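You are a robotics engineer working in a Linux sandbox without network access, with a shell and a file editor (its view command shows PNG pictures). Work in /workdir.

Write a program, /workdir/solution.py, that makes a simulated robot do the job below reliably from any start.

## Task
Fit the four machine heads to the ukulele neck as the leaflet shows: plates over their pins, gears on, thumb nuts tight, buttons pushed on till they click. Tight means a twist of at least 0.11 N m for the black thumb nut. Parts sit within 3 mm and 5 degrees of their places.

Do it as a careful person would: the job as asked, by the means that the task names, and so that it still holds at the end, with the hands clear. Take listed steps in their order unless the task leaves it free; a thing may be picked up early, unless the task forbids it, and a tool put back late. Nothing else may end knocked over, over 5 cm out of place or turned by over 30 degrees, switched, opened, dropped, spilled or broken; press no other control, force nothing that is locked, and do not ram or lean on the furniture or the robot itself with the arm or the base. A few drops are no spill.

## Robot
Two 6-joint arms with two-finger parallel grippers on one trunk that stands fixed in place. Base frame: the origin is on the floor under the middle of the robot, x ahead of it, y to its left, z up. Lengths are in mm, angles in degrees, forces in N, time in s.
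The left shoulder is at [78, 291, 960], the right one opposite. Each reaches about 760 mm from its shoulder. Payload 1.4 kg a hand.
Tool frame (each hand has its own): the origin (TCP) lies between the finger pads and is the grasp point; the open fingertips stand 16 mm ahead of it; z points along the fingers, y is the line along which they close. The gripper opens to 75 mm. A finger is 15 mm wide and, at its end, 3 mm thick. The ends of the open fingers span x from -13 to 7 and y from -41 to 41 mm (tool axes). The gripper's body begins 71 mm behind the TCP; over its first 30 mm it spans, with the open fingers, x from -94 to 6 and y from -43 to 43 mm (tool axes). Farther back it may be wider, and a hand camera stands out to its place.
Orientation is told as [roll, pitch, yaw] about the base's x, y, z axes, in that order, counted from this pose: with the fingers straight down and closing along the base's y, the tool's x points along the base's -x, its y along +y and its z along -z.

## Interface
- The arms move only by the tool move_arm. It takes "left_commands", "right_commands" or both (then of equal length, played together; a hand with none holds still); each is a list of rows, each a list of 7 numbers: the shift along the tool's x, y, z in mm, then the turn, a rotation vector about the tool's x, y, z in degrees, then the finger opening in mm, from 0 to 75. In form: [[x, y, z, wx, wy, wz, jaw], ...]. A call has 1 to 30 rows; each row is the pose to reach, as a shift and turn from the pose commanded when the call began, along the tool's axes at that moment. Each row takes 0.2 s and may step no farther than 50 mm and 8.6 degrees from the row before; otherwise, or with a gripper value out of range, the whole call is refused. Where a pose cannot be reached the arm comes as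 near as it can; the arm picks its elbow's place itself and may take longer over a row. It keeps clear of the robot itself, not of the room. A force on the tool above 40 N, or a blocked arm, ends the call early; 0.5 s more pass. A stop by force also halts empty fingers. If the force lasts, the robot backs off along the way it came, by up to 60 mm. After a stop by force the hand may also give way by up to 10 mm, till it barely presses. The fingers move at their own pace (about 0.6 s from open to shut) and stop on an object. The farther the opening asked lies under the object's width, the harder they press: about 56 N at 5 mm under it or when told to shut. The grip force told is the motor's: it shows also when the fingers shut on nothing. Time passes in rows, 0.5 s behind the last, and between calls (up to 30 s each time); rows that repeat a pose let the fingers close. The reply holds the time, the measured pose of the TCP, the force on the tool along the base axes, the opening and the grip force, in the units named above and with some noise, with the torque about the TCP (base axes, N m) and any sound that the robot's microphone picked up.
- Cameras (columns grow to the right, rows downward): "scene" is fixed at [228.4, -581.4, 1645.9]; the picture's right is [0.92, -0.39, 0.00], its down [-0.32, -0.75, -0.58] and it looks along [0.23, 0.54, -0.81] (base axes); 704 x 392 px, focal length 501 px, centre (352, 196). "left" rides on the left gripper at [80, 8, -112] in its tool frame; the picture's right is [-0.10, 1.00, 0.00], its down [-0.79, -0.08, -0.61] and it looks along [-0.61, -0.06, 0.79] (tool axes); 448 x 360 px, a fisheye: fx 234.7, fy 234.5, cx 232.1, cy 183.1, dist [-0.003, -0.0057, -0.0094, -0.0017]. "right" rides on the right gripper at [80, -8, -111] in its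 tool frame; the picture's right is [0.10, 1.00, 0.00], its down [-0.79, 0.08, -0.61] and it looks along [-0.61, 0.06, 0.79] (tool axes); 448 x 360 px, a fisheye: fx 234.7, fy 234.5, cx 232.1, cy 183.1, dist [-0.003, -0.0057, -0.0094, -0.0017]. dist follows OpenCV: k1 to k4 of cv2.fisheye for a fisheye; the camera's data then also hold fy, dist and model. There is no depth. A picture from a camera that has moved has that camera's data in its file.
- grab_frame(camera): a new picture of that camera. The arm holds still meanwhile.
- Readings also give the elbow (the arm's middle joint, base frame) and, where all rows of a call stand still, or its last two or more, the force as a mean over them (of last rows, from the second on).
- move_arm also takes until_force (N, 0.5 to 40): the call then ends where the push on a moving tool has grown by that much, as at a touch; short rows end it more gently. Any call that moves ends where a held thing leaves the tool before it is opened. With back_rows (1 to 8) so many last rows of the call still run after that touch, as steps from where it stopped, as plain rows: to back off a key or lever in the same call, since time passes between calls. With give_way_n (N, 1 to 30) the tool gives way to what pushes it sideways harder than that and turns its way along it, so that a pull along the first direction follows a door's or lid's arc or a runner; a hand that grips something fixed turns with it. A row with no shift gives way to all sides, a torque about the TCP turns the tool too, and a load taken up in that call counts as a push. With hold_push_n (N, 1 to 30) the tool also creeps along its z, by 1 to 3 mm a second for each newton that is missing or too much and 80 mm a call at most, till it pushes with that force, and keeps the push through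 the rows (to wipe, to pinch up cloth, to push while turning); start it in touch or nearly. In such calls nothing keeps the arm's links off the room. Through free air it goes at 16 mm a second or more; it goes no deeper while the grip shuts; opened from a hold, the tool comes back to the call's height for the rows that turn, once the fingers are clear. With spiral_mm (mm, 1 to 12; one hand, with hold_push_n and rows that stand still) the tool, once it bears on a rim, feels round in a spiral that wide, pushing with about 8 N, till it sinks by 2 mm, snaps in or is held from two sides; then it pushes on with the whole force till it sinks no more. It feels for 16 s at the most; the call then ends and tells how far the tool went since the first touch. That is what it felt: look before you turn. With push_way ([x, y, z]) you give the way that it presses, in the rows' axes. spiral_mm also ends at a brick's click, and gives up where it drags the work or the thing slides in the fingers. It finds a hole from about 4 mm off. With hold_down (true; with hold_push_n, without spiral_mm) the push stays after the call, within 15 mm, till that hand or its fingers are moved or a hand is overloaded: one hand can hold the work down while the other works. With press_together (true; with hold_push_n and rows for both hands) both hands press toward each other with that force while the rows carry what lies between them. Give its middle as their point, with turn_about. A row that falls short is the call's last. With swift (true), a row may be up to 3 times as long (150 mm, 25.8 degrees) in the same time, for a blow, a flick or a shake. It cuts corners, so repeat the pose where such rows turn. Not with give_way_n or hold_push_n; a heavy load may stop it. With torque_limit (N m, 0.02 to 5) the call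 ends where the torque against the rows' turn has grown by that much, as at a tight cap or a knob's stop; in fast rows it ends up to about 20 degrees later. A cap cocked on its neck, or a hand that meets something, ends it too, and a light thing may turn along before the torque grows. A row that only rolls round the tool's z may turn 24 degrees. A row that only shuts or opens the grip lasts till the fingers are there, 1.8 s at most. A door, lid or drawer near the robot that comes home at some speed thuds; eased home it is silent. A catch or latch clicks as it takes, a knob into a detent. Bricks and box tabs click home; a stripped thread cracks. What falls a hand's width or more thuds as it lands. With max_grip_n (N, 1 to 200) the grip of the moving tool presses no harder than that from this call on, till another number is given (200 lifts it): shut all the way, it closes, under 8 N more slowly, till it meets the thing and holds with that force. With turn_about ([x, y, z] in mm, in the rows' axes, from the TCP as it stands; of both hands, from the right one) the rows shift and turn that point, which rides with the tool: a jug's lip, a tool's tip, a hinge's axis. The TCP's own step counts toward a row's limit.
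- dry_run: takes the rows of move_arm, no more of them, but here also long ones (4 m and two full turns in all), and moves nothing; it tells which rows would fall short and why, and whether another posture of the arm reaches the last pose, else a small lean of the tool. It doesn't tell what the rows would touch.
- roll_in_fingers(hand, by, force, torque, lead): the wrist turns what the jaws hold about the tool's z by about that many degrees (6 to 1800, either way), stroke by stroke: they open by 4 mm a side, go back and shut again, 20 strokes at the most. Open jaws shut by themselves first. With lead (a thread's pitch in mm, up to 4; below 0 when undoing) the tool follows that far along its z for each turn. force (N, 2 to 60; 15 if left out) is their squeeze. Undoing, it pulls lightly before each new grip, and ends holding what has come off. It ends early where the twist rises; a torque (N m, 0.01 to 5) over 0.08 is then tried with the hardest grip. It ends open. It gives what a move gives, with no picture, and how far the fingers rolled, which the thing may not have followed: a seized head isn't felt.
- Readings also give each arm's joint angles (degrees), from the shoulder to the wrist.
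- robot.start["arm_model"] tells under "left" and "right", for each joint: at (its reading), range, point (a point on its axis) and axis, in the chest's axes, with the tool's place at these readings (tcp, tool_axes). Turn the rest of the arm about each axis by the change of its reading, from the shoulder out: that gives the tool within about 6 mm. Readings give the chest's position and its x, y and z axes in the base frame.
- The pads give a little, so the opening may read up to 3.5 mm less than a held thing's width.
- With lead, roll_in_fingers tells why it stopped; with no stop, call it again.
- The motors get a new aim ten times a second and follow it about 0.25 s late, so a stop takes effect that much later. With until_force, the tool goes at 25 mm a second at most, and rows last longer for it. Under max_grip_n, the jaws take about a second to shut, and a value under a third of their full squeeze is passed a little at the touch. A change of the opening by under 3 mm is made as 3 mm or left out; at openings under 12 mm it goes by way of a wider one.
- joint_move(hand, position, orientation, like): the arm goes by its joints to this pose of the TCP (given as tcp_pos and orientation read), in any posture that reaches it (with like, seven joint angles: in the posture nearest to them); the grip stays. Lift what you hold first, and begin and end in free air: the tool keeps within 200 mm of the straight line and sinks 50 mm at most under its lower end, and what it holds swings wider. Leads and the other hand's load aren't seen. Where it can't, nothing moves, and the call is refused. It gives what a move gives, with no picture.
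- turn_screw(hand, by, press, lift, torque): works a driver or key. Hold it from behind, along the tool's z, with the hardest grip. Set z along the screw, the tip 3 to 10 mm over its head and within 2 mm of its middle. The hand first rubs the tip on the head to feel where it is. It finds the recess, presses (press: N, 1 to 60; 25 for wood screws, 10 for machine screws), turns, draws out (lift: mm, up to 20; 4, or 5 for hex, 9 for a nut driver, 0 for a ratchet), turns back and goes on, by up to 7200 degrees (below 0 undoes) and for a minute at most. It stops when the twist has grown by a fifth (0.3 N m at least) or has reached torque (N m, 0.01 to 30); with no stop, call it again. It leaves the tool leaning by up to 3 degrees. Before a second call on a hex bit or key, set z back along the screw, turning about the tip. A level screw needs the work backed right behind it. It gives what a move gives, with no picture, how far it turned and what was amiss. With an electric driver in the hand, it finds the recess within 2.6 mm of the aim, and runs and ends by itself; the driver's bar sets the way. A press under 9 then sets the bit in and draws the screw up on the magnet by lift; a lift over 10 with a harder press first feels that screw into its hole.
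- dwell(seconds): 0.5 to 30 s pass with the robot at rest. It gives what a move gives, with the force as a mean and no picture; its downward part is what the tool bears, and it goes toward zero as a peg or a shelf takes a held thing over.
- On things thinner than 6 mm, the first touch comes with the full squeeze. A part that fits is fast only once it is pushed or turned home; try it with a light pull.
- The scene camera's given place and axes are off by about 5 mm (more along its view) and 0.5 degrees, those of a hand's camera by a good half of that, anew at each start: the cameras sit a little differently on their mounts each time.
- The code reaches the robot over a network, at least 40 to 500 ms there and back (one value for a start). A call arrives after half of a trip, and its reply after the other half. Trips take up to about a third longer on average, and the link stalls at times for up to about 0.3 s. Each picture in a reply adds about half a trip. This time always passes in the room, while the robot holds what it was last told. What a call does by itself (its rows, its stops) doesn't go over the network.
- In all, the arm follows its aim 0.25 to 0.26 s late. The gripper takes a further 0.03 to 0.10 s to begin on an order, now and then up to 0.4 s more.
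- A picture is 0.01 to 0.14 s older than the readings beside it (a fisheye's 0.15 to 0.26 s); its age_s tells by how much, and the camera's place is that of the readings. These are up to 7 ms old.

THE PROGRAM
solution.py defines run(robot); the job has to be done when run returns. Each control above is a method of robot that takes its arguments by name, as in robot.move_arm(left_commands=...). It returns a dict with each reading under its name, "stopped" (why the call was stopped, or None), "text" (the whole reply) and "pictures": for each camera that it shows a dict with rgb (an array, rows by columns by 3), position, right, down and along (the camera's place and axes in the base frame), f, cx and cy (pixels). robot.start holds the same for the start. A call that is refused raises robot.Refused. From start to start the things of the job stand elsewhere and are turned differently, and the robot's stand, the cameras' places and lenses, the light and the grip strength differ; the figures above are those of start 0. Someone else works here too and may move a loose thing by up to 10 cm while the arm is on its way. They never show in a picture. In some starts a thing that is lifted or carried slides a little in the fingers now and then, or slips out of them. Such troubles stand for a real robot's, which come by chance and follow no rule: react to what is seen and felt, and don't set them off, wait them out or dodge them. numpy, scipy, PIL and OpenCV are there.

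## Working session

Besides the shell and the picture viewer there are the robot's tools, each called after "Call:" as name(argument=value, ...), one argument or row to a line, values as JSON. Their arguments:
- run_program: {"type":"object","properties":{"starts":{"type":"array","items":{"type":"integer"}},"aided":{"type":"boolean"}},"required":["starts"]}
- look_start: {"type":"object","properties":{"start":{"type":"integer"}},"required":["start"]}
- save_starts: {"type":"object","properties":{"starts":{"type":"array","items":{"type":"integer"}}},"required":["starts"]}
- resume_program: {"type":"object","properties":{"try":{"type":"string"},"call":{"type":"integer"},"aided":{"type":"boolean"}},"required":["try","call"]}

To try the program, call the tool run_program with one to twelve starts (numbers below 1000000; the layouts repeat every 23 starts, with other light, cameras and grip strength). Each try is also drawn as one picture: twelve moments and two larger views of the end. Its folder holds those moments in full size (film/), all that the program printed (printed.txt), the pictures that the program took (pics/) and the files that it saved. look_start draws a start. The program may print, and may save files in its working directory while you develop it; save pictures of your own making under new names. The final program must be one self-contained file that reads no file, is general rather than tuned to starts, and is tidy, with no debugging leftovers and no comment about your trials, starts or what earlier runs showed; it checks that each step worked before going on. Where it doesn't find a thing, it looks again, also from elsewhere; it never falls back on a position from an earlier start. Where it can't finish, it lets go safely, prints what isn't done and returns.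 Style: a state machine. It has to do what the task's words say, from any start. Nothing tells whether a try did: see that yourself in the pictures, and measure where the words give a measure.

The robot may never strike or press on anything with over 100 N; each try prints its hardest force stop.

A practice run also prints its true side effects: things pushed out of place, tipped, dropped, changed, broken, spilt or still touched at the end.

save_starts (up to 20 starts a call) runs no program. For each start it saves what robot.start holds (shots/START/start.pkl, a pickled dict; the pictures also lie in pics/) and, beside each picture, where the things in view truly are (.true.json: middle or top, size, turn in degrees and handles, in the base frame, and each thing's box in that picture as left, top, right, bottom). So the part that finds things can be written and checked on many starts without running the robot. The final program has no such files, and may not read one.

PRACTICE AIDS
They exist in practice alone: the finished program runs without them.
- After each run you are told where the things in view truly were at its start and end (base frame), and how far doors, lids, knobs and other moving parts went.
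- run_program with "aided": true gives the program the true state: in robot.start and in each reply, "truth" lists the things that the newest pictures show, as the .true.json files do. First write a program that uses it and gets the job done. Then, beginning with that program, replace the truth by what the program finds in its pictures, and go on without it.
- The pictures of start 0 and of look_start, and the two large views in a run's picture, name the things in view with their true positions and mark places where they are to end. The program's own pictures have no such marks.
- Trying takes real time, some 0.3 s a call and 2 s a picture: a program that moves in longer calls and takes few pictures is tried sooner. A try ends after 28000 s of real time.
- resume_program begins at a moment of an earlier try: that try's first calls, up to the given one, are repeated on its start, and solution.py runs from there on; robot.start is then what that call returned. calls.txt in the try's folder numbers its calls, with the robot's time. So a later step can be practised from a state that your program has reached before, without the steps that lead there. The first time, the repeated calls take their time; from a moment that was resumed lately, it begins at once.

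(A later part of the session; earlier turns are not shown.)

```bash
cd /workdir && wc -l dev/src/*.py && cat dev/src/00_head.py dev/src/10_geometry.py dev/src/20_shapes.py
```

```text
    18 dev/src/00_head.py
    91 dev/src/10_geometry.py
   153 dev/src/20_shapes.py
    69 dev/src/30_kinematics.py
   174 dev/src/40_estimate.py
   231 dev/src/50_vision.py
   142 dev/src/60_arm.py
   144 dev/src/65_room.py
   218 dev/src/70_shop.py
   103 dev/src/73_parts.py
   153 dev/src/75_survey.py
   153 dev/src/80_grasp.py
   121 dev/src/82_slide.py
   224 dev/src/85_skills.py
    65 dev/src/86_stock.py
   120 dev/src/87_nut.py
   114 dev/src/88_button.py
   313 dev/src/90_machine.py
  2606 total
"""Fit four machine heads to a ukulele neck: plates, gears, thumb nuts, buttons.

The hand cameras measure the outlines of the neck and the parts. One Kalman filter turns these
measurements into the places of the things and the errors of both arms. A state machine then takes
one part after the other through finding, picking, bringing, fitting and checking.

Lengths are in mm, angles in degrees, forces in N. Poses are 4 x 4 matrices.
"""
import functools
import itertools
from dataclasses import dataclass

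import cv2
import numpy as np
from scipy.spatial import ConvexHull
from scipy.spatial.transform import Rotation

SIDES = ("left", "right")


# ------------------------------------------------------------------------------------ geometry

def frame(shift=(0, 0, 0), turn=(0, 0, 0)):
    """Poses from shifts and rotation vectors."""
    shift, turn = np.broadcast_arrays(np.asarray(shift, float), np.asarray(turn, float))
    pose = np.zeros(shift.shape[:-1] + (4, 4))
    matrices = Rotation.from_rotvec(np.radians(turn).reshape(-1, 3)).as_matrix()
    pose[..., :3, :3] = matrices.reshape(shift.shape + (3,))
    pose[..., :3, 3] = shift
    pose[..., 3, 3] = 1
    return pose


def spin(axis, angle):
    """Turns about the x, y or z axis (0, 1, 2)."""
    angle = np.radians(angle)
    pose = np.zeros(np.shape(angle) + (4, 4)) + np.eye(4)
    i, j = (axis + 1) % 3, (axis + 2) % 3
    pose[..., i, i] = pose[..., j, j] = np.cos(angle)
    pose[..., j, i], pose[..., i, j] = np.sin(angle), -np.sin(angle)
    return pose


def twisted(twist):
    return frame(twist[..., :3], twist[..., 3:])


def twist_of(pose):
    turn = Rotation.from_matrix(pose[..., :3, :3].reshape(-1, 3, 3)).as_rotvec(degrees=True)
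    return np.concatenate([pose[..., :3, 3], turn.reshape(pose.shape[:-2] + (3,))], -1)


def inverse(pose):
    return np.linalg.inv(pose)


def carry(pose, points):
    """Points of a frame, told in the frame around it."""
    points = np.asarray(points, float)
    if points.ndim == 1:
        return pose[..., :3, :3] @ points + pose[..., :3, 3]
    return points @ np.swapaxes(pose[..., :3, :3], -1, -2) + pose[..., None, :3, 3]


def flat(x, y, z=0.0, yaw=0.0):
    return frame((x, y, z), (0, 0, yaw))


def yaw_of(pose):
    return np.degrees(np.arctan2(pose[..., 1, 0] - pose[..., 0, 1], pose[..., 0, 0] + pose[..., 1, 1]))


def lean_of(pose):
    return np.degrees(np.arccos(np.clip(pose[..., 2, 2], -1, 1)))


def bearing(way):
    return np.degrees(np.arctan2(way[..., 1], way[..., 0]))


def raised(pose, height):
    return frame((0, 0, height)) @ pose


def leaned(pose, point, ahead, behind, angle):
    """The pose turned about a point of it, so that what lies one way from there lags in going ahead."""
    pivot = frame(carry(pose, point))
    return pivot @ frame(turn=np.multiply.outer(angle, unit(np.cross(ahead, behind)))) @ inverse(pivot) @ pose


def wrap(angle):
    return (angle + 180) % 360 - 180


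def unit(vectors):
    return vectors / (np.linalg.norm(vectors, axis=-1, keepdims=True) + 1e-12)


def ramp(value, low, high):
    return np.clip((value - low) / (high - low), 0, 1)


def grid(*axes):
    return np.stack(np.meshgrid(*axes, indexing="ij"), -1).reshape(-1, len(axes)).astype(float)


def span(reach, step):
    count = int(np.ceil(reach / step))
    return np.arange(-count, count + 1) * step


# -------------------------------------------------------------------------------------- shapes

class Solid:
    """A convex lump. Its material says what its outline looks like; None only hides things."""

    def __init__(self, corners, material):
        hull = ConvexHull(corners)
        self.corners, self.material, self.planes = corners, material, hull.equations
        self.middle = corners.mean(0)
        face, k = np.nonzero(hull.neighbors > np.arange(len(hull.simplices))[:, None])
        self.faces = face, hull.neighbors[face, k]
        self.starts = corners[hull.simplices[face, (k + 1) % 3]]
        self.runs = corners[hull.simplices[face, (k + 2) % 3]] - self.starts

    def outline(self, eye, step):
        """Points on the outline as the eye sees it, and their outward normals."""
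        facing = self.planes @ np.append(eye, 1) > 0
        rim = facing[self.faces[0]] != facing[self.faces[1]]
        starts, runs = self.starts[rim], self.runs[rim]
        lengths = np.linalg.norm(runs, axis=1)
        ends = np.cumsum(lengths)
        along = np.arange(step / 2, lengths.sum(), step)
        edge = np.searchsorted(ends, along)
        points = starts[edge] + runs[edge] * (1 - (ends[edge] - along) / lengths[edge])[:, None]
        normals = unit(np.cross(runs[edge], points - eye))
        return points, normals * np.sign(((points - self.middle) * normals).sum(1))[:, None]

    def entry(self, eye, points, margin=0.0):
        """Where the rays to the points enter, as a share of the way; infinite if they miss."""
        rates = (points - eye) @ self.planes[:, :3].T
        shares = (margin - self.planes @ np.append(eye, 1)) / np.where(rates == 0, 1e-9, rates)
        first = np.where(rates < 0, shares, -9).max(1)
        last = np.where(rates >= 0, shares, 9).min(1)
        return np.where((first < last) & (last > 0), first, np.inf)


class Shape:
    """Solids, with round holes (x, y, radius) through the first, and bulk that has no clear edges."""

    def __init__(self, solids, holes=(), bulk=()):
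        self.solids, self.holes, self.body = solids, holes, [*solids, *bulk]
        self.corners = np.vstack([solid.corners for solid in self.body])
        self.middle = (self.corners.min(0) + self.corners.max(0)) / 2
        self.radius = np.linalg.norm(self.corners - self.middle, axis=1).max()

    def outline(self, eye, step):
        pieces = [(solid, *solid.outline(eye, step)) for solid in self.solids if solid.material]
        for x, y, radius in self.holes:
            ring, levels = circle(1, int(7 * radius / step) + 4), self.solids[0].corners[:, 2]
            rim = np.where(ring @ (eye[:2] - (x, y)) < 0, levels.min(), levels.max())
            pieces.append((self.solids[0], np.c_[(x, y) + radius * ring, rim], np.c_[-ring, np.zeros(len(ring))]))
        kept = []
        for solid, points, normals in pieces:
            clear = np.ones(len(points), bool)
            for other in self.solids:
                if other is not solid:
                    limit = np.inf if other.material in (solid.material, None) else 1
                    clear &= other.entry(eye, points + 0.6 * normals, 0.45) >= limit
            kept.append((points[clear], normals[clear], np.full(clear.sum(), solid.material, "U8")))
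        return [np.concatenate(column) for column in zip(*kept)]

    def hides(self, eye, points, margin):
        rays = unit(points - eye)
        near = np.linalg.norm(np.cross(rays, self.middle - eye), axis=1) < self.radius + margin
        hidden = np.zeros(len(points), bool)
        if near.any():
            for solid in self.body:
                hidden[near] |= solid.entry(eye, points[near], margin) < 1
        return hidden


def circle(radius, count=24):
    angles = np.arange(count) * 2 * np.pi / count
    return radius * np.c_[np.cos(angles), np.sin(angles)]


def prism(outline, low, high):
    return np.vstack([np.c_[outline, np.full(len(outline), z)] for z in (low, high)])


def box(xs, ys, zs):
    return grid(xs, ys, zs)


def lathe(profile, x=0.0, y=0.0):
    return np.vstack([np.c_[circle(radius) + (x, y), np.full(24, z)] for radius, z in profile])


def rod(radius, x0, x1, y, z):
    return lathe([(radius, x0), (radius, x1)], y, z)[:, [2, 0, 1]]


def mirrored(half):
    return np.array(half + [(x, -y) for x, y in half], float)


# The neck's frame lies on the headstock between the posts, with y toward the head's end. A part's
# frame lies on its underside. The seats are the plates' frames on the neck, in the leaflet's order.
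NECK_HEIGHT = 49.8
SEATS = [flat(-23, 34), flat(-23, -34), flat(23, 34, 0, 180), flat(23, -34, 0, 180)]
TIP = np.array([1.2, 0, 16.3])
TOES = np.array([[6.7, 0, 17.6], [-4, 0, 17.6]])
SHUT_TOES = np.array([(x, y, 17.6) for x in (6.7, -4) for y in (-2.5, 2.5)])
POST_HEIGHT = 17.8
SHOULDER = 10.1
PIN_Y = 15.7
PLATE_THICKNESS = 2.0
SHAFT_Y, SHAFT_Z, SHAFT_END = -16.8, 6.4, -39.5
HEADSTOCK = mirrored([(90, 0), (80.5, 42.5), (76, 46.5), (-61.5, 43.6), (-93.5, 22.6), (-110, 21)])[:, ::-1]
HEADSTOCK_SIDES = ConvexHull(HEADSTOCK[HEADSTOCK[:, 1] > -100]).equations
BUTTON = mirrored([(13.5, 6.1), (1.8, 13.4), (-1, 13.5), (-8, 12.4), (-11.2, 10.3), (-13, 7), (-13.5, 3)])

NECK = Shape(
    [Solid(prism(HEADSTOCK[HEADSTOCK[:, 1] > -100], -15.7, -1.2), "wood"),
     Solid(box((-23, 23), (-380, -92), (-23, 1)), None)]
    + [Solid(lathe([(3, 10.1), (3, 16.3), (2.2, POST_HEIGHT)], *seat[:2, 3]), "post") for seat in SEATS])
SHEET = carry(spin(1, 30), box((0, 3), (-210, 210), (0, 297)))
LEAFLET = Shape([Solid(SHEET, "paper")], bulk=[Solid(np.vstack([SHEET, box([190], (-210, 210), (0, 3))]), None)])
PLATFORM = Shape([Solid(box((-65, 165), (-412, 412), (850, 897)), None)])
SHAPES = {
    "plate": Shape(
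        [Solid(box((-15.7, 15.7), (-22.7, 20.8), (0, PLATE_THICKNESS)), "steel"),
         Solid(box((-15.7, -12.7), (-21.6, -12), (0, 12.3)), "steel"),
         Solid(box((12.7, 15.7), (-21.6, -12), (0, 12.3)), "steel"),
         Solid(rod(4, -12.7, 12.7, SHAFT_Y, SHAFT_Z), "steel"),
         Solid(rod(2.3, SHAFT_END, -15.7, SHAFT_Y, SHAFT_Z), "steel")],
        [(0, 0, 4.8), (0, PIN_Y, 2)]),
    "gear": Shape([Solid(lathe([(12.2, 0), (12.2, 8)]), "brass")]),
    "nut": Shape([Solid(lathe([(9.1, 0), (9.1, 10)]), "black")]),
    "button": Shape([Solid(prism(BUTTON, 8.7, 8.9), "ivory")], bulk=[Solid(prism(BUTTON, 0, 8.9), None)]),
}
# Flanks mirror what is round them. Close up, a gear is told by its top, a lifted button by its
# silhouette, and a nut on its post by its upper half.
LYING_SHAPES = {"gear": Shape([Solid(lathe([(12, 7.9), (12, 8)]), "face")], [(0, 0, 4.2)])}
LIFTED_SHAPES = {**LYING_SHAPES, "button": Shape([Solid(prism(BUTTON, 0, 8.9), "gloss")])}
SEATED_SHAPES = {**LIFTED_SHAPES, "nut": Shape([Solid(lathe([(9.1, 4), (9.1, 10)]), "black"), Solid(lathe([(9, 0), (9, 4)]), None)])}
TIPPED_SHAPES = {"gear": Shape([Solid(rod(12.2, -4, 4, 0, 12.2), "brass")]), "nut": Shape([Solid(rod(9.1, -5, 5, 0, 9.1), "black")])}
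TALL_CAP = Shape([Solid(lathe([(9.1, 0), (9.1, 17)]), "black")])


@functools.cache
def finger_shape(gap):
    """Both fingers in the tool's frame, from sections of (z, back x, thickness)."""
    pieces = [([(16.3, -4, 3), (7, -13.5, 4.5), (-10, -25.4, 7.35)], "finger"),
              ([(-10, -25.4, 7.35), (-35, -62, 17)], None), ([(-35, -62, 17), (-55, -94, 24), (-75, -94, 30)], None)]
    solids = []
    for way, (sections, material) in itertools.product((-1, 1), pieces):
        corners = [(x, way * (gap / 2 + y), z) for z, back, thickness in sections
                   for x, y in ((6.7, 0), (6.7, thickness), (back, 0), (back, thickness / 2))]
        solids.append(Solid(np.array(corners), material))
    return Shape(solids)
```

```bash
cd /workdir && cat dev/src/30_kinematics.py dev/src/40_estimate.py
```

```text
# ---------------------------------------------------------------------------------- kinematics

JOINTS = [0, 1, 3, 4, 5, 6]


class Linkage:
    """One arm's kinematics as its motors see it, for any number of postures at once."""

    def __init__(self, start, side):
        model = start["arm_model"][side]
        at, axes = np.array(model["at"])[JOINTS], np.array(model["axis"])[JOINTS]
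        base, shoulder, elbow, wrist, bend, _ = np.array(model["point"])[JOINTS]
        centre = bend + axes[4] * ((wrist - bend) @ axes[4])
        self.limits = np.array(model["range"], float)[JOINTS]
        self.limits[0] = np.sort(self.limits[0] * np.sign(axes[0, 2]))
        self.foot = np.array([*base[:2], shoulder[2] + start["chest position"][2]])
        self.offset = np.linalg.norm((shoulder - base)[:2])
        self.upper, self.fore = np.linalg.norm(elbow - shoulder), np.linalg.norm(wrist - elbow)
        self.crook = np.degrees(np.arccos((wrist - elbow)[2] / self.fore)) - at[1] - at[2]
        self.limits[2, 0] = 8 - self.crook
        self.drop = np.linalg.norm(centre - wrist)
        self.tool = np.array(model["tool_axes"]) @ (model["tcp"] - centre)

    def links(self, q):
        """The frames at the elbow, the wrist and the TCP."""
        q = np.moveaxis(np.asarray(q, float), -1, 0)
        elbow = frame(self.foot) @ spin(2, q[0]) @ flat(self.offset, 0) @ spin(1, q[1]) @ flat(0, 0, self.upper)
        wrist = elbow @ spin(1, q[2] + self.crook) @ flat(0, 0, self.fore) @ spin(1, q[3] - self.crook)
        return elbow, wrist, wrist @ flat(0, 0, self.drop) @ spin(0, q[4] - 90) @ spin(2, q[5]) @ frame(self.tool)

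    def pose(self, q):
        return self.links(q)[-1]

    def joints(self, pose):
        """The posture for a pose; out of reach, the elbow's angle falls below its straight value."""
        centre = carry(pose, -self.tool) - self.foot
        swing = bearing(centre)
        local = spin(2, -swing) @ pose
        pitch = np.arctan2(local[..., 0, 2], local[..., 2, 2]) % (2 * np.pi)
        bend = -np.degrees(np.arcsin(np.clip(local[..., 1, 2], -1, 1)))
        roll = np.degrees(np.arctan2(local[..., 1, 0], local[..., 1, 1]))
        out = np.hypot(centre[..., 0], centre[..., 1]) - self.offset - self.drop * np.sin(pitch)
        up = centre[..., 2] - self.drop * np.cos(pitch)
        cosine = (out ** 2 + up ** 2 - self.upper ** 2 - self.fore ** 2) / (2 * self.upper * self.fore)
        knee = np.arccos(np.clip(cosine, -1, 1))
        lift = np.arctan2(out, up) - np.arctan2(self.fore * np.sin(knee), self.upper + self.fore * np.cos(knee))
        lift, knee = np.degrees(lift), np.degrees(knee) - self.crook - 100 * np.maximum(cosine - 1, 0)
        return np.stack([swing, lift, knee, np.degrees(pitch) - lift - knee, bend + 90, roll], -1)

    def spare(self, q):
        """How many degrees lie between a posture and the nearest end of a joint's use."""
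        return np.minimum(q - self.limits[:, 0], self.limits[:, 1] - q).min(-1)

    def jacobian(self, q, point=(0, 0, 0)):
        """Motion of a point of the tool (mm) and turn (degrees) in base axes, per degree of each joint."""
        poses = self.pose(q + np.vstack([np.zeros(6), 0.01 * np.eye(6)])) @ frame(point)
        moves = twist_of(inverse(poses[0]) @ poses[1:]) / 0.01
        return np.vstack([poses[0, :3, :3] @ moves[:, :3].T, poses[0, :3, :3] @ moves[:, 3:].T])

    def leverage(self, q):
        """How far the hand's weight hangs out from each joint, in units of 300 mm."""
        elbow, wrist, tool = self.links(q)
        weight = carry(tool, (-self.tool[0], 0, -110))
        out = np.stack([np.cos(np.radians(q[..., 0])), np.sin(np.radians(q[..., 0])), 0 * q[..., 0]], -1)
        levers = [((weight - origin) * out).sum(-1) for origin in (self.foot, elbow[..., :3, 3], wrist[..., :3, 3])]
        sideways = -100 * np.sin(np.radians(q[..., 4] - 90))
        return np.stack([0 * sideways, *levers, sideways, 0 * sideways], -1) / 300


# ---------------------------------------------------------------------------------- estimation

class Filter:
    """A Kalman filter over named blocks. A pose is any function of a batch of states."""

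    def __init__(self):
        self.mean, self.cov, self.blocks = np.zeros(0), np.zeros((0, 0)), {}

    def reset(self, name, sigma):
        """Give a block, new or old, the mean zero and its own doubt."""
        if name not in self.blocks:
            self.blocks[name] = slice(len(self.mean), len(self.mean) + len(sigma))
            self.mean, self.cov = np.pad(self.mean, (0, len(sigma))), np.pad(self.cov, (0, len(sigma)))
        self.fade(name, np.zeros(len(sigma)), sigma)

    def fade(self, name, keep, sigma):
        block = self.blocks[name]
        self.mean[block] *= keep
        self.cov[block] *= keep[:, None]
        self.cov[:, block] *= keep
        self.loosen(name, np.sqrt(1 - keep ** 2) * sigma)

    def loosen(self, name, sigma):
        block = self.blocks[name]
        self.cov[block, block] += np.diag(np.square(sigma))

    def tie(self, name, slope):
        """Replace a block by a linear function of the state's error."""
        block = self.blocks[name]
        change = np.eye(len(self.mean))
        change[block] = slope
        self.cov = change @ self.cov @ change.T
        self.mean[block] = 0

    def linearise(self, function, state=None):
        """A pose and the slope of its own twist over the state."""
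        state = self.mean if state is None else state
        poses = function(state + np.vstack([0 * state, 1e-3 * np.eye(len(state))]))
        return poses[0], twist_of(inverse(poses[0]) @ poses[1:]).T / 1e-3

    def update(self, function, seen, information, pull):
        """Take in a cost of t'(information)t + 2 pull't on the twist t from the seen pose."""
        state = self.mean
        for _ in range(3):
            pose, slope = self.linearise(function, state)
            off = twist_of(inverse(seen) @ pose) + slope @ (self.mean - state)
            cross = self.cov @ slope.T
            gain = cross @ inverse(np.eye(6) + information @ slope @ cross)
            state = self.mean - gain @ (information @ off + pull)
        cov = self.cov - gain @ information @ cross.T
        self.mean, self.cov = state, (cov + cov.T) / 2


class Thing:
    """Something whose pose is estimated in the frame of its parent: the bench, the neck or a hand."""

    def __init__(self, belief, kind, shape, parent, local, sigma):
        self.belief, self.kind, self.shape = belief, kind, shape
        self.trust, self.is_shy, self.balks = 1.0, False, 0
        self.put(parent, local, sigma)

    def put(self, parent, local, sigma):
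        self.parent, self.local = parent, local
        self.belief.reset(self, sigma)

    def hand_over(self, parent):
        local, slope = self.belief.linearise(lambda x: inverse(parent.poses(x)) @ self.poses(x))
        self.parent, self.local = parent, local
        self.belief.tie(self, slope)

    def poses(self, x):
        own = self.local @ twisted(x[..., self.belief.blocks[self]])
        return own if self.parent is None else self.parent.poses(x) @ own

    @property
    def pose(self):
        return self.poses(self.belief.mean)

    @property
    def middle(self):
        return carry(self.pose, self.shape.middle)

    @property
    def is_tipped(self):
        return self.shape in TIPPED_SHAPES.values()

    def seen_from(self, other):
        return inverse(other.pose) @ self.pose


class ArmModel:
    """Where a hand and its camera truly are, given the motors' readings."""

    DOUBTS = {
        "zero": [1.5, 2, 2, 2.5, 2.5, 2.5],
        "gain": [0.3, 0.3, 0.3, 0.3, 0.3, 0.3],
        "sag": [0, 0.6, 0.6, 1, 1, 0],
        "foot": [3, 3, 3, 0.3, 0.3, 0.3],
        "wrist": [3, 3, 3, 1, 1, 1],
        "camera": [2.5, 2.5, 2.5, 0.4, 0.4, 0.4],
        "drift": [0.08, 0.1, 0.1, 0.15, 0.15, 0.15],
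        "play": [0.08, 0.03, 0.03, 0.06, 0.08, 0.12],
    }
    MIDDLE = np.array([0, 45, 80, 45, 90, 0])
    BENDING = 0.055

    def __init__(self, belief, start, side):
        self.belief, self.side = belief, side
        self.linkage = Linkage(start, side)
        self.read = read_pose(start, side)
        self.q, self.lag = self.linkage.joints(self.read), np.zeros(6)
        self.mount = inverse(self.read) @ camera_pose(start["pictures"][side])
        self.forget()

    def forget(self):
        for name, sigma in self.DOUBTS.items():
            self.belief.reset((self.side, name), np.array(sigma))

    def note(self, reply, aim):
        """Take new readings. Links bend under a load; errors that no formula holds fade as the joints move."""
        self.read = read_pose(reply, self.side)
        q = self.linkage.joints(self.read)
        self.lag = self.linkage.joints(aim) - q
        q = q - self.BENDING * (self.lag - np.clip(self.lag, -0.4, 0.4))
        moved = np.abs(q - self.q)
        self.q = q
        self.belief.fade((self.side, "drift"), np.full(6, np.exp(-moved.max() / 40)), self.DOUBTS["drift"])
        self.belief.fade((self.side, "play"), np.exp(-(moved / 0.25) ** 2), self.DOUBTS["play"])

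    def block(self, x, name):
        return x[..., self.belief.blocks[self.side, name]]

    def true_poses(self, x, q):
        error = (self.block(x, "zero") + self.block(x, "drift") + self.block(x, "play")
                 + self.block(x, "gain") * (q - self.MIDDLE) / 60 + self.block(x, "sag") * self.linkage.leverage(q))
        foot = frame(self.linkage.foot)
        return (foot @ twisted(self.block(x, "foot")) @ inverse(foot)
                @ self.linkage.pose(q + error) @ twisted(self.block(x, "wrist")))

    def poses(self, x):
        return self.true_poses(x, self.q)

    def camera_poses(self, x, q):
        return self.true_poses(x, q) @ self.mount @ twisted(self.block(x, "camera"))

    @property
    def pose(self):
        return self.poses(self.belief.mean)

    def pose_at(self, q):
        return self.true_poses(self.belief.mean, q)

    def joints_for(self, pose):
        """The readings at which the hand truly has this pose."""
        q = self.linkage.joints(pose @ inverse(self.pose) @ self.read)
        for _ in range(4):
            q = self.linkage.joints(pose @ inverse(self.pose_at(q)) @ self.linkage.pose(q))
        return q


def read_pose(reply, side):
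    pose = np.eye(4)
    pose[:3, :3] = Rotation.from_euler("xyz", reply[side + "_orientation"], degrees=True).as_matrix()
    pose[:3, 3] = reply[side + "_tcp_pos"]
    return pose @ spin(1, 180)


def camera_pose(data):
    pose = np.eye(4)
    pose[:3, :3] = Rotation.from_matrix(np.array([data["right"], data["down"], data["along"]]).T).as_matrix()
    pose[:3, 3] = data["position"]
    return pose
```

```bash
cd /workdir && cat dev/src/50_vision.py
```

```text
# -------------------------------------------------------------------------------------- vision

def colour_features(rgb):
    """Redness, yellowness and brightness, as logarithms."""
    logs = np.log(rgb + 4)
    return np.stack([logs[..., 0] - logs[..., 1], logs[..., 1] - logs[..., 2], logs[..., 1]], -1)


def likeness(material, colour):
    """How much a colour, told relative to the bench's, looks like a material: 0 to 1."""
    red, yellow, bright = colour[..., 0], colour[..., 1], colour[..., 2]
    if material == "bench":
        return (ramp(red, -0.1, -0.05) * ramp(red, 0.15, 0.08) * ramp(yellow, -0.15, -0.07)
                * ramp(yellow, 0.28, 0.16) * ramp(bright, -1.35, -0.95))
    if material == "wood":
        return ramp(red, 0.1, 0.26) * ramp(yellow, 0.45, 0.3) * ramp(bright, -2.1, -1.6)
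    if material == "brass":
        return ramp(yellow, 0.15, 0.38) * ramp(bright, -1.7, -1.2) * ramp(red, 0.36, 0.26)
    if material == "black":
        return ramp(bright, -0.75, -1.25) * ramp(red, 0.3, 0.2)
    pale = ramp(yellow, -0.05, -0.15) * ramp(red, 0.1, 0.0)
    return pale * ramp(bright, -0.8, -0.4) if material == "ivory" else pale


def boundary(material, inner, outer):
    """How much a pair of colours looks like the edge of a material: 0 to 1."""
    def gained(name):
        return likeness(name, inner) - likeness(name, outer)

    darker = outer[..., 2] - inner[..., 2]
    if material == "post":
        return ramp(outer[..., 0] - inner[..., 0], 0.05, 0.2) * likeness("wood", outer)
    if material == "wood":
        return likeness("wood", inner) * np.maximum(1 - likeness("wood", outer), ramp(inner[..., 0] - outer[..., 0], 0.07, 0.17))
    if material == "finger":
        return ramp(inner[..., 2], -0.3, -0.6) * np.maximum(ramp(darker, 0.15, 0.5), -gained("wood"))
    if material == "paper":
        brighter = 0.7 * ramp(-darker, 0.05, 0.25) * likeness("ivory", inner)
        return np.maximum(brighter, likeness("bench", outer) * likeness("steel", inner))
    if material == "steel":
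        on_grey = 0.6 * likeness("steel", outer) * ramp(np.abs(darker), 0.08, 0.3)
        return np.maximum.reduce([gained("steel"), -gained("bench"), -gained("wood"), on_grey])
    if material == "black":
        return np.maximum(gained("black"), likeness("black", inner) * ramp(darker, 0.15, 0.5))
    if material in ("gloss", "face"):
        change = ramp(np.linalg.norm((inner - outer) * (2, 2, 1), axis=-1), 0.05, 0.25)
        glare = ramp(inner[..., 2], 0.4, 0.6) * ramp(darker, -0.1, -0.3)
        return change * (ramp(inner[..., 0], 0.16, 0.08) if material == "gloss" else np.maximum(likeness("brass", inner), glare))
    if material == "ivory":
        return np.maximum(gained("ivory"), 0.7 * likeness("ivory", inner) * ramp(np.abs(darker), 0.05, 0.2))
    return np.maximum(gained(material), 0)


def sample(image, pixels):
    shape = pixels.shape[:-1]
    pixels = pixels.reshape(-1, 2).astype(np.float32)
    rows = np.pad(pixels, ((0, 256 - len(pixels) % 256), (0, 0))).reshape(-1, 256, 2)
    values = cv2.remap(image, rows, None, cv2.INTER_LINEAR, borderMode=cv2.BORDER_REPLICATE)
    return values.reshape(-1, *image.shape[2:])[:len(pixels)].reshape(shape + image.shape[2:])


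class Picture:
    """One picture of a hand's fisheye camera."""

    def __init__(self, data, bench_colour, leeway=np.inf):
        self.focus = np.array([data["f"], data["fy"]])
        self.centre = np.array([data["cx"], data["cy"]])
        self.bend = np.array([*data["dist"][::-1], 1])
        rgb = np.asarray(data["rgb"], np.float32)
        self.size = np.array(rgb.shape[1::-1])
        self.light = 255 * (rgb / 255) ** 2.2
        colour = colour_features(cv2.GaussianBlur(rgb, (0, 0), 0.7))
        found = self.commonest(colour[:240:2, ::2].reshape(-1, 3), bench_colour)
        self.bench_colour = np.clip(found, bench_colour - leeway, bench_colour + leeway)
        self.colour = (colour - self.bench_colour).astype(np.float32)

    @staticmethod
    def commonest(colours, guess):
        for width in (0.1, 0.07, 0.05, 0.04):
            near = (np.abs(colours - guess) < (width, 1.4 * width, 0.8)).all(1)
            if near.sum() < 1200:
                break
            guess = np.median(colours[near], axis=0)
        return guess

    def project(self, points):
        radius = np.hypot(points[..., 0], points[..., 1]) + 1e-9
        angle = np.minimum(np.arctan2(radius, points[..., 2]), 1.35)
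        return self.centre + self.focus * points[..., :2] * (angle * np.polyval(self.bend, angle ** 2) / radius)[..., None]

    def rays(self, pixels):
        offsets = (pixels - self.centre) / self.focus
        radius = angle = np.linalg.norm(offsets, axis=-1, keepdims=True) + 1e-9
        for _ in range(6):
            angle = radius / np.polyval(self.bend, angle ** 2)
        return np.concatenate([offsets * np.sin(angle) / radius, np.cos(angle)], -1)

    def shows(self, pixels):
        """Inside the lens's circle and above the gripper's body."""
        return ((pixels > 4).all(-1) & (pixels[..., 0] < self.size[0] - 5) & (pixels[..., 1] < self.centre[1] + 55)
                & (np.linalg.norm(pixels - self.centre, axis=-1) < 0.94 * self.focus[0]))

    def edges(self, pixels, normals, materials, reach):
        """Along each normal, the distance to the best edge of that material, and its weight."""
        steps = span(reach + 3, 0.5)
        lines = pixels[:, None] + normals[:, None] * steps[:, None]
        across = (normals[:, ::-1] * (1, -1))[:, None]
        light = sum(sample(self.light, lines + k * across) for k in (-1, 0, 1)) / 3
        slope = np.linalg.norm(light[:, 7:-3] - light[:, 3:-7], axis=2)
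        rgb = 255 * (light / 255) ** (1 / 2.2)
        contrast = np.linalg.norm(rgb[:, 7:-3] - rgb[:, 3:-7], axis=2)
        colour = colour_features(rgb) - self.bench_colour
        fits = np.zeros_like(slope)
        for material in set(materials):
            rows = materials == material
            fits[rows] = boundary(material, colour[rows, :-10], colour[rows, 10:])
        steps = steps[5:-5]
        peaks = (slope[:, 1:-1] >= slope[:, :-2]) & (slope[:, 1:-1] > slope[:, 2:])
        merit = peaks * (np.sqrt(contrast) * fits * np.exp(-0.5 * (steps / reach) ** 2))[:, 1:-1]
        rows, best = np.arange(len(pixels)), merit.argmax(1) + 1
        before, top, after = (slope[rows, best + k] for k in (-1, 0, 1))
        distances = steps[best] + np.clip(0.25 * (before - after) / np.minimum(before - 2 * top + after, -1e-6), -0.5, 0.5)
        return distances, (merit.max(1) > 0) * fits[rows, best] * ramp(contrast[rows, best], 0, 20)


@dataclass
class Sighting:
    """A shape's pose in the camera's frame, what the edges say about it and how many of them agree."""
    pose: np.ndarray
    information: np.ndarray
    pull: np.ndarray
    support: float
    count: int
    snugness: float = 0.0


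class Tracker:
    """Fits a shape's outline to a picture. Screens are the (shape, pose) pairs that may hide it."""

    FLOOR = np.diag(np.square([0.12, 0.12, 0.12, 0.12, 0.12, 0.12]))
    BLOOM = 0.25  # how much too wide or narrow an outline may seem, in pixels
    SIZE_DOUBT = 0.25

    def __init__(self, picture, shape, screens):
        self.picture, self.shape = picture, shape
        self.screens = [(screen, inverse(pose)) for screen, pose in screens]

    def outline(self, pose):
        """The visible outline: points, normals and materials."""
        eye = inverse(pose)[:3, 3]
        step = max(np.linalg.norm(eye) / self.picture.focus[0] * 2.5, self.shape.radius / 90)
        points, normals, materials = self.shape.outline(eye, step)
        beside = carry(pose, points + normals * step / 2)
        shown = self.picture.shows(self.picture.project(beside))
        for screen, into in self.screens:
            shown &= ~screen.hides(into[:3, 3], carry(into, beside - 3.5 * unit(beside)), 1.0)
        return points[shown], normals[shown], materials[shown]

    def pixels(self, pose, points, normals):
        pixels = self.picture.project(carry(pose, points))
        return pixels, unit(self.picture.project(carry(pose, points + 0.1 * normals)) - pixels)

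    def scores(self, pose, twists, width=2.5):
        """How well the outline at a pose, moved by each twist, lies between the right colours."""
        points, normals, materials = self.outline(pose)
        if len(points) < 8:
            return np.zeros(len(twists))
        pixels, outward = self.pixels(pose @ twisted(twists), points, normals)
        inner, outer = (sample(self.picture.colour, pixels + way * width * outward) for way in (-1, 1))
        total = sum(boundary(material, inner[:, materials == material], outer[:, materials == material]).sum(1)
                    for material in set(materials))
        return total / len(points)

    def sparse_scores(self, pose, twists):
        """Like scores, for far-flung twists of a big flat shape: sums up what shows of its outline."""
        points, normals, materials = self.shape.outline(inverse(pose)[:3, 3], 25)
        pixels, outward = self.pixels(pose @ twisted(twists), points, normals)
        inner, outer = (sample(self.picture.colour, pixels + way * 4 * outward) for way in (-1, 1))
        return (boundary(materials[0], inner, outer) * self.picture.shows(pixels)).sum(1)

    def find(self, expected, cov):
        """Fit near the expected pose; where that is in doubt, search by trial poses first."""
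        random = np.random.default_rng(0)
        points = self.outline(expected)[0][::4]
        if len(points) < 2:
            return self.fit(expected, expected, cov)
        pose, spread, size = expected, cov, self.picture.focus[0] * self.shape.radius / np.linalg.norm(expected[:3, 3])
        for _ in range(4):
            twists = random.multivariate_normal(np.zeros(6), 1.5 * spread, 500, check_valid="ignore")
            moves = self.picture.project(carry(pose @ twisted(twists[:40]), points)) - self.picture.project(carry(pose, points))
            blur = np.sqrt(np.mean(moves ** 2))
            if blur < 1.8:
                break
            best = twists[np.argsort(-self.scores(pose, twists, np.clip(blur / 2, 2, max(2, min(size / 5, 9)))))[:20]]
            pose, spread = pose @ twisted((best[0] + np.median(best, axis=0)) / 2), np.cov(best.T) * 0.7 + 0.02 * spread
        return self.fit(pose, expected, cov, (5, 3, 2, 1.5) if blur > 1 or pose is not expected else (3, 2, 1.5))

    def fit(self, pose, expected, cov, reaches=(5, 3, 2, 1.5)):
        """Starting from a pose, balance the edges against the expected pose and its covariance."""
        sighting = Sighting(pose, np.zeros((6, 6)), np.zeros(6), 0.0, 0)
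        nudges = twisted(0.01 * np.eye(6))
        for reach in reaches:
            points, normals, materials = self.outline(pose)
            if len(points) < 8:
                return Sighting(pose, np.zeros((6, 6)), np.zeros(6), 0.0, len(points))
            pixels, outward = self.pixels(pose, points, normals)
            distances, weights = self.picture.edges(pixels, outward, materials, reach)
            slopes = ((self.picture.project(carry(pose @ nudges, points)) - pixels) * outward).sum(-1).T / 0.01
            slopes = np.c_[slopes, np.ones(len(points))]
            off, step = twist_of(inverse(expected) @ pose), np.zeros(7)
            for _ in range(4):
                misses = slopes @ step - distances
                trust = weights / (1 + (misses / (0.35 * reach)) ** 2) / 0.6 ** 2
                normal = slopes.T @ (slopes * trust[:, None])
                normal[6, 6] += 1 / self.BLOOM ** 2
                pull = -slopes.T @ (trust * distances)
                share = normal[:6, 6] / normal[6, 6]
                information = normal[:6, :6] - np.outer(share, normal[6, :6])
                reduced = pull[:6] - share * pull[6]
                step[:6] = np.linalg.solve(np.eye(6) + cov @ information, -off - cov @ reduced)
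                step[6] = -(pull[6] + normal[6, :6] @ step[:6]) / normal[6, 6]
            pose = pose @ twisted(step[:6])
            ray = np.r_[inverse(pose)[:3, 3], 0, 0, 0] * self.SIZE_DOUBT / self.shape.radius
            soften = inverse(np.eye(6) + information @ (self.FLOOR + np.outer(ray, ray)))
            misses = np.where(weights > 0.3, np.abs(slopes @ step - distances), 9)
            support = (misses < 1.2).sum() / max(((misses < 1.2) | (materials != "post")).sum(), 1)
            sighting = Sighting(pose, soften @ information, soften @ (reduced + information @ step[:6]),
                                support, len(points), np.exp(-(misses / 0.6) ** 2).mean())
        return sighting
```

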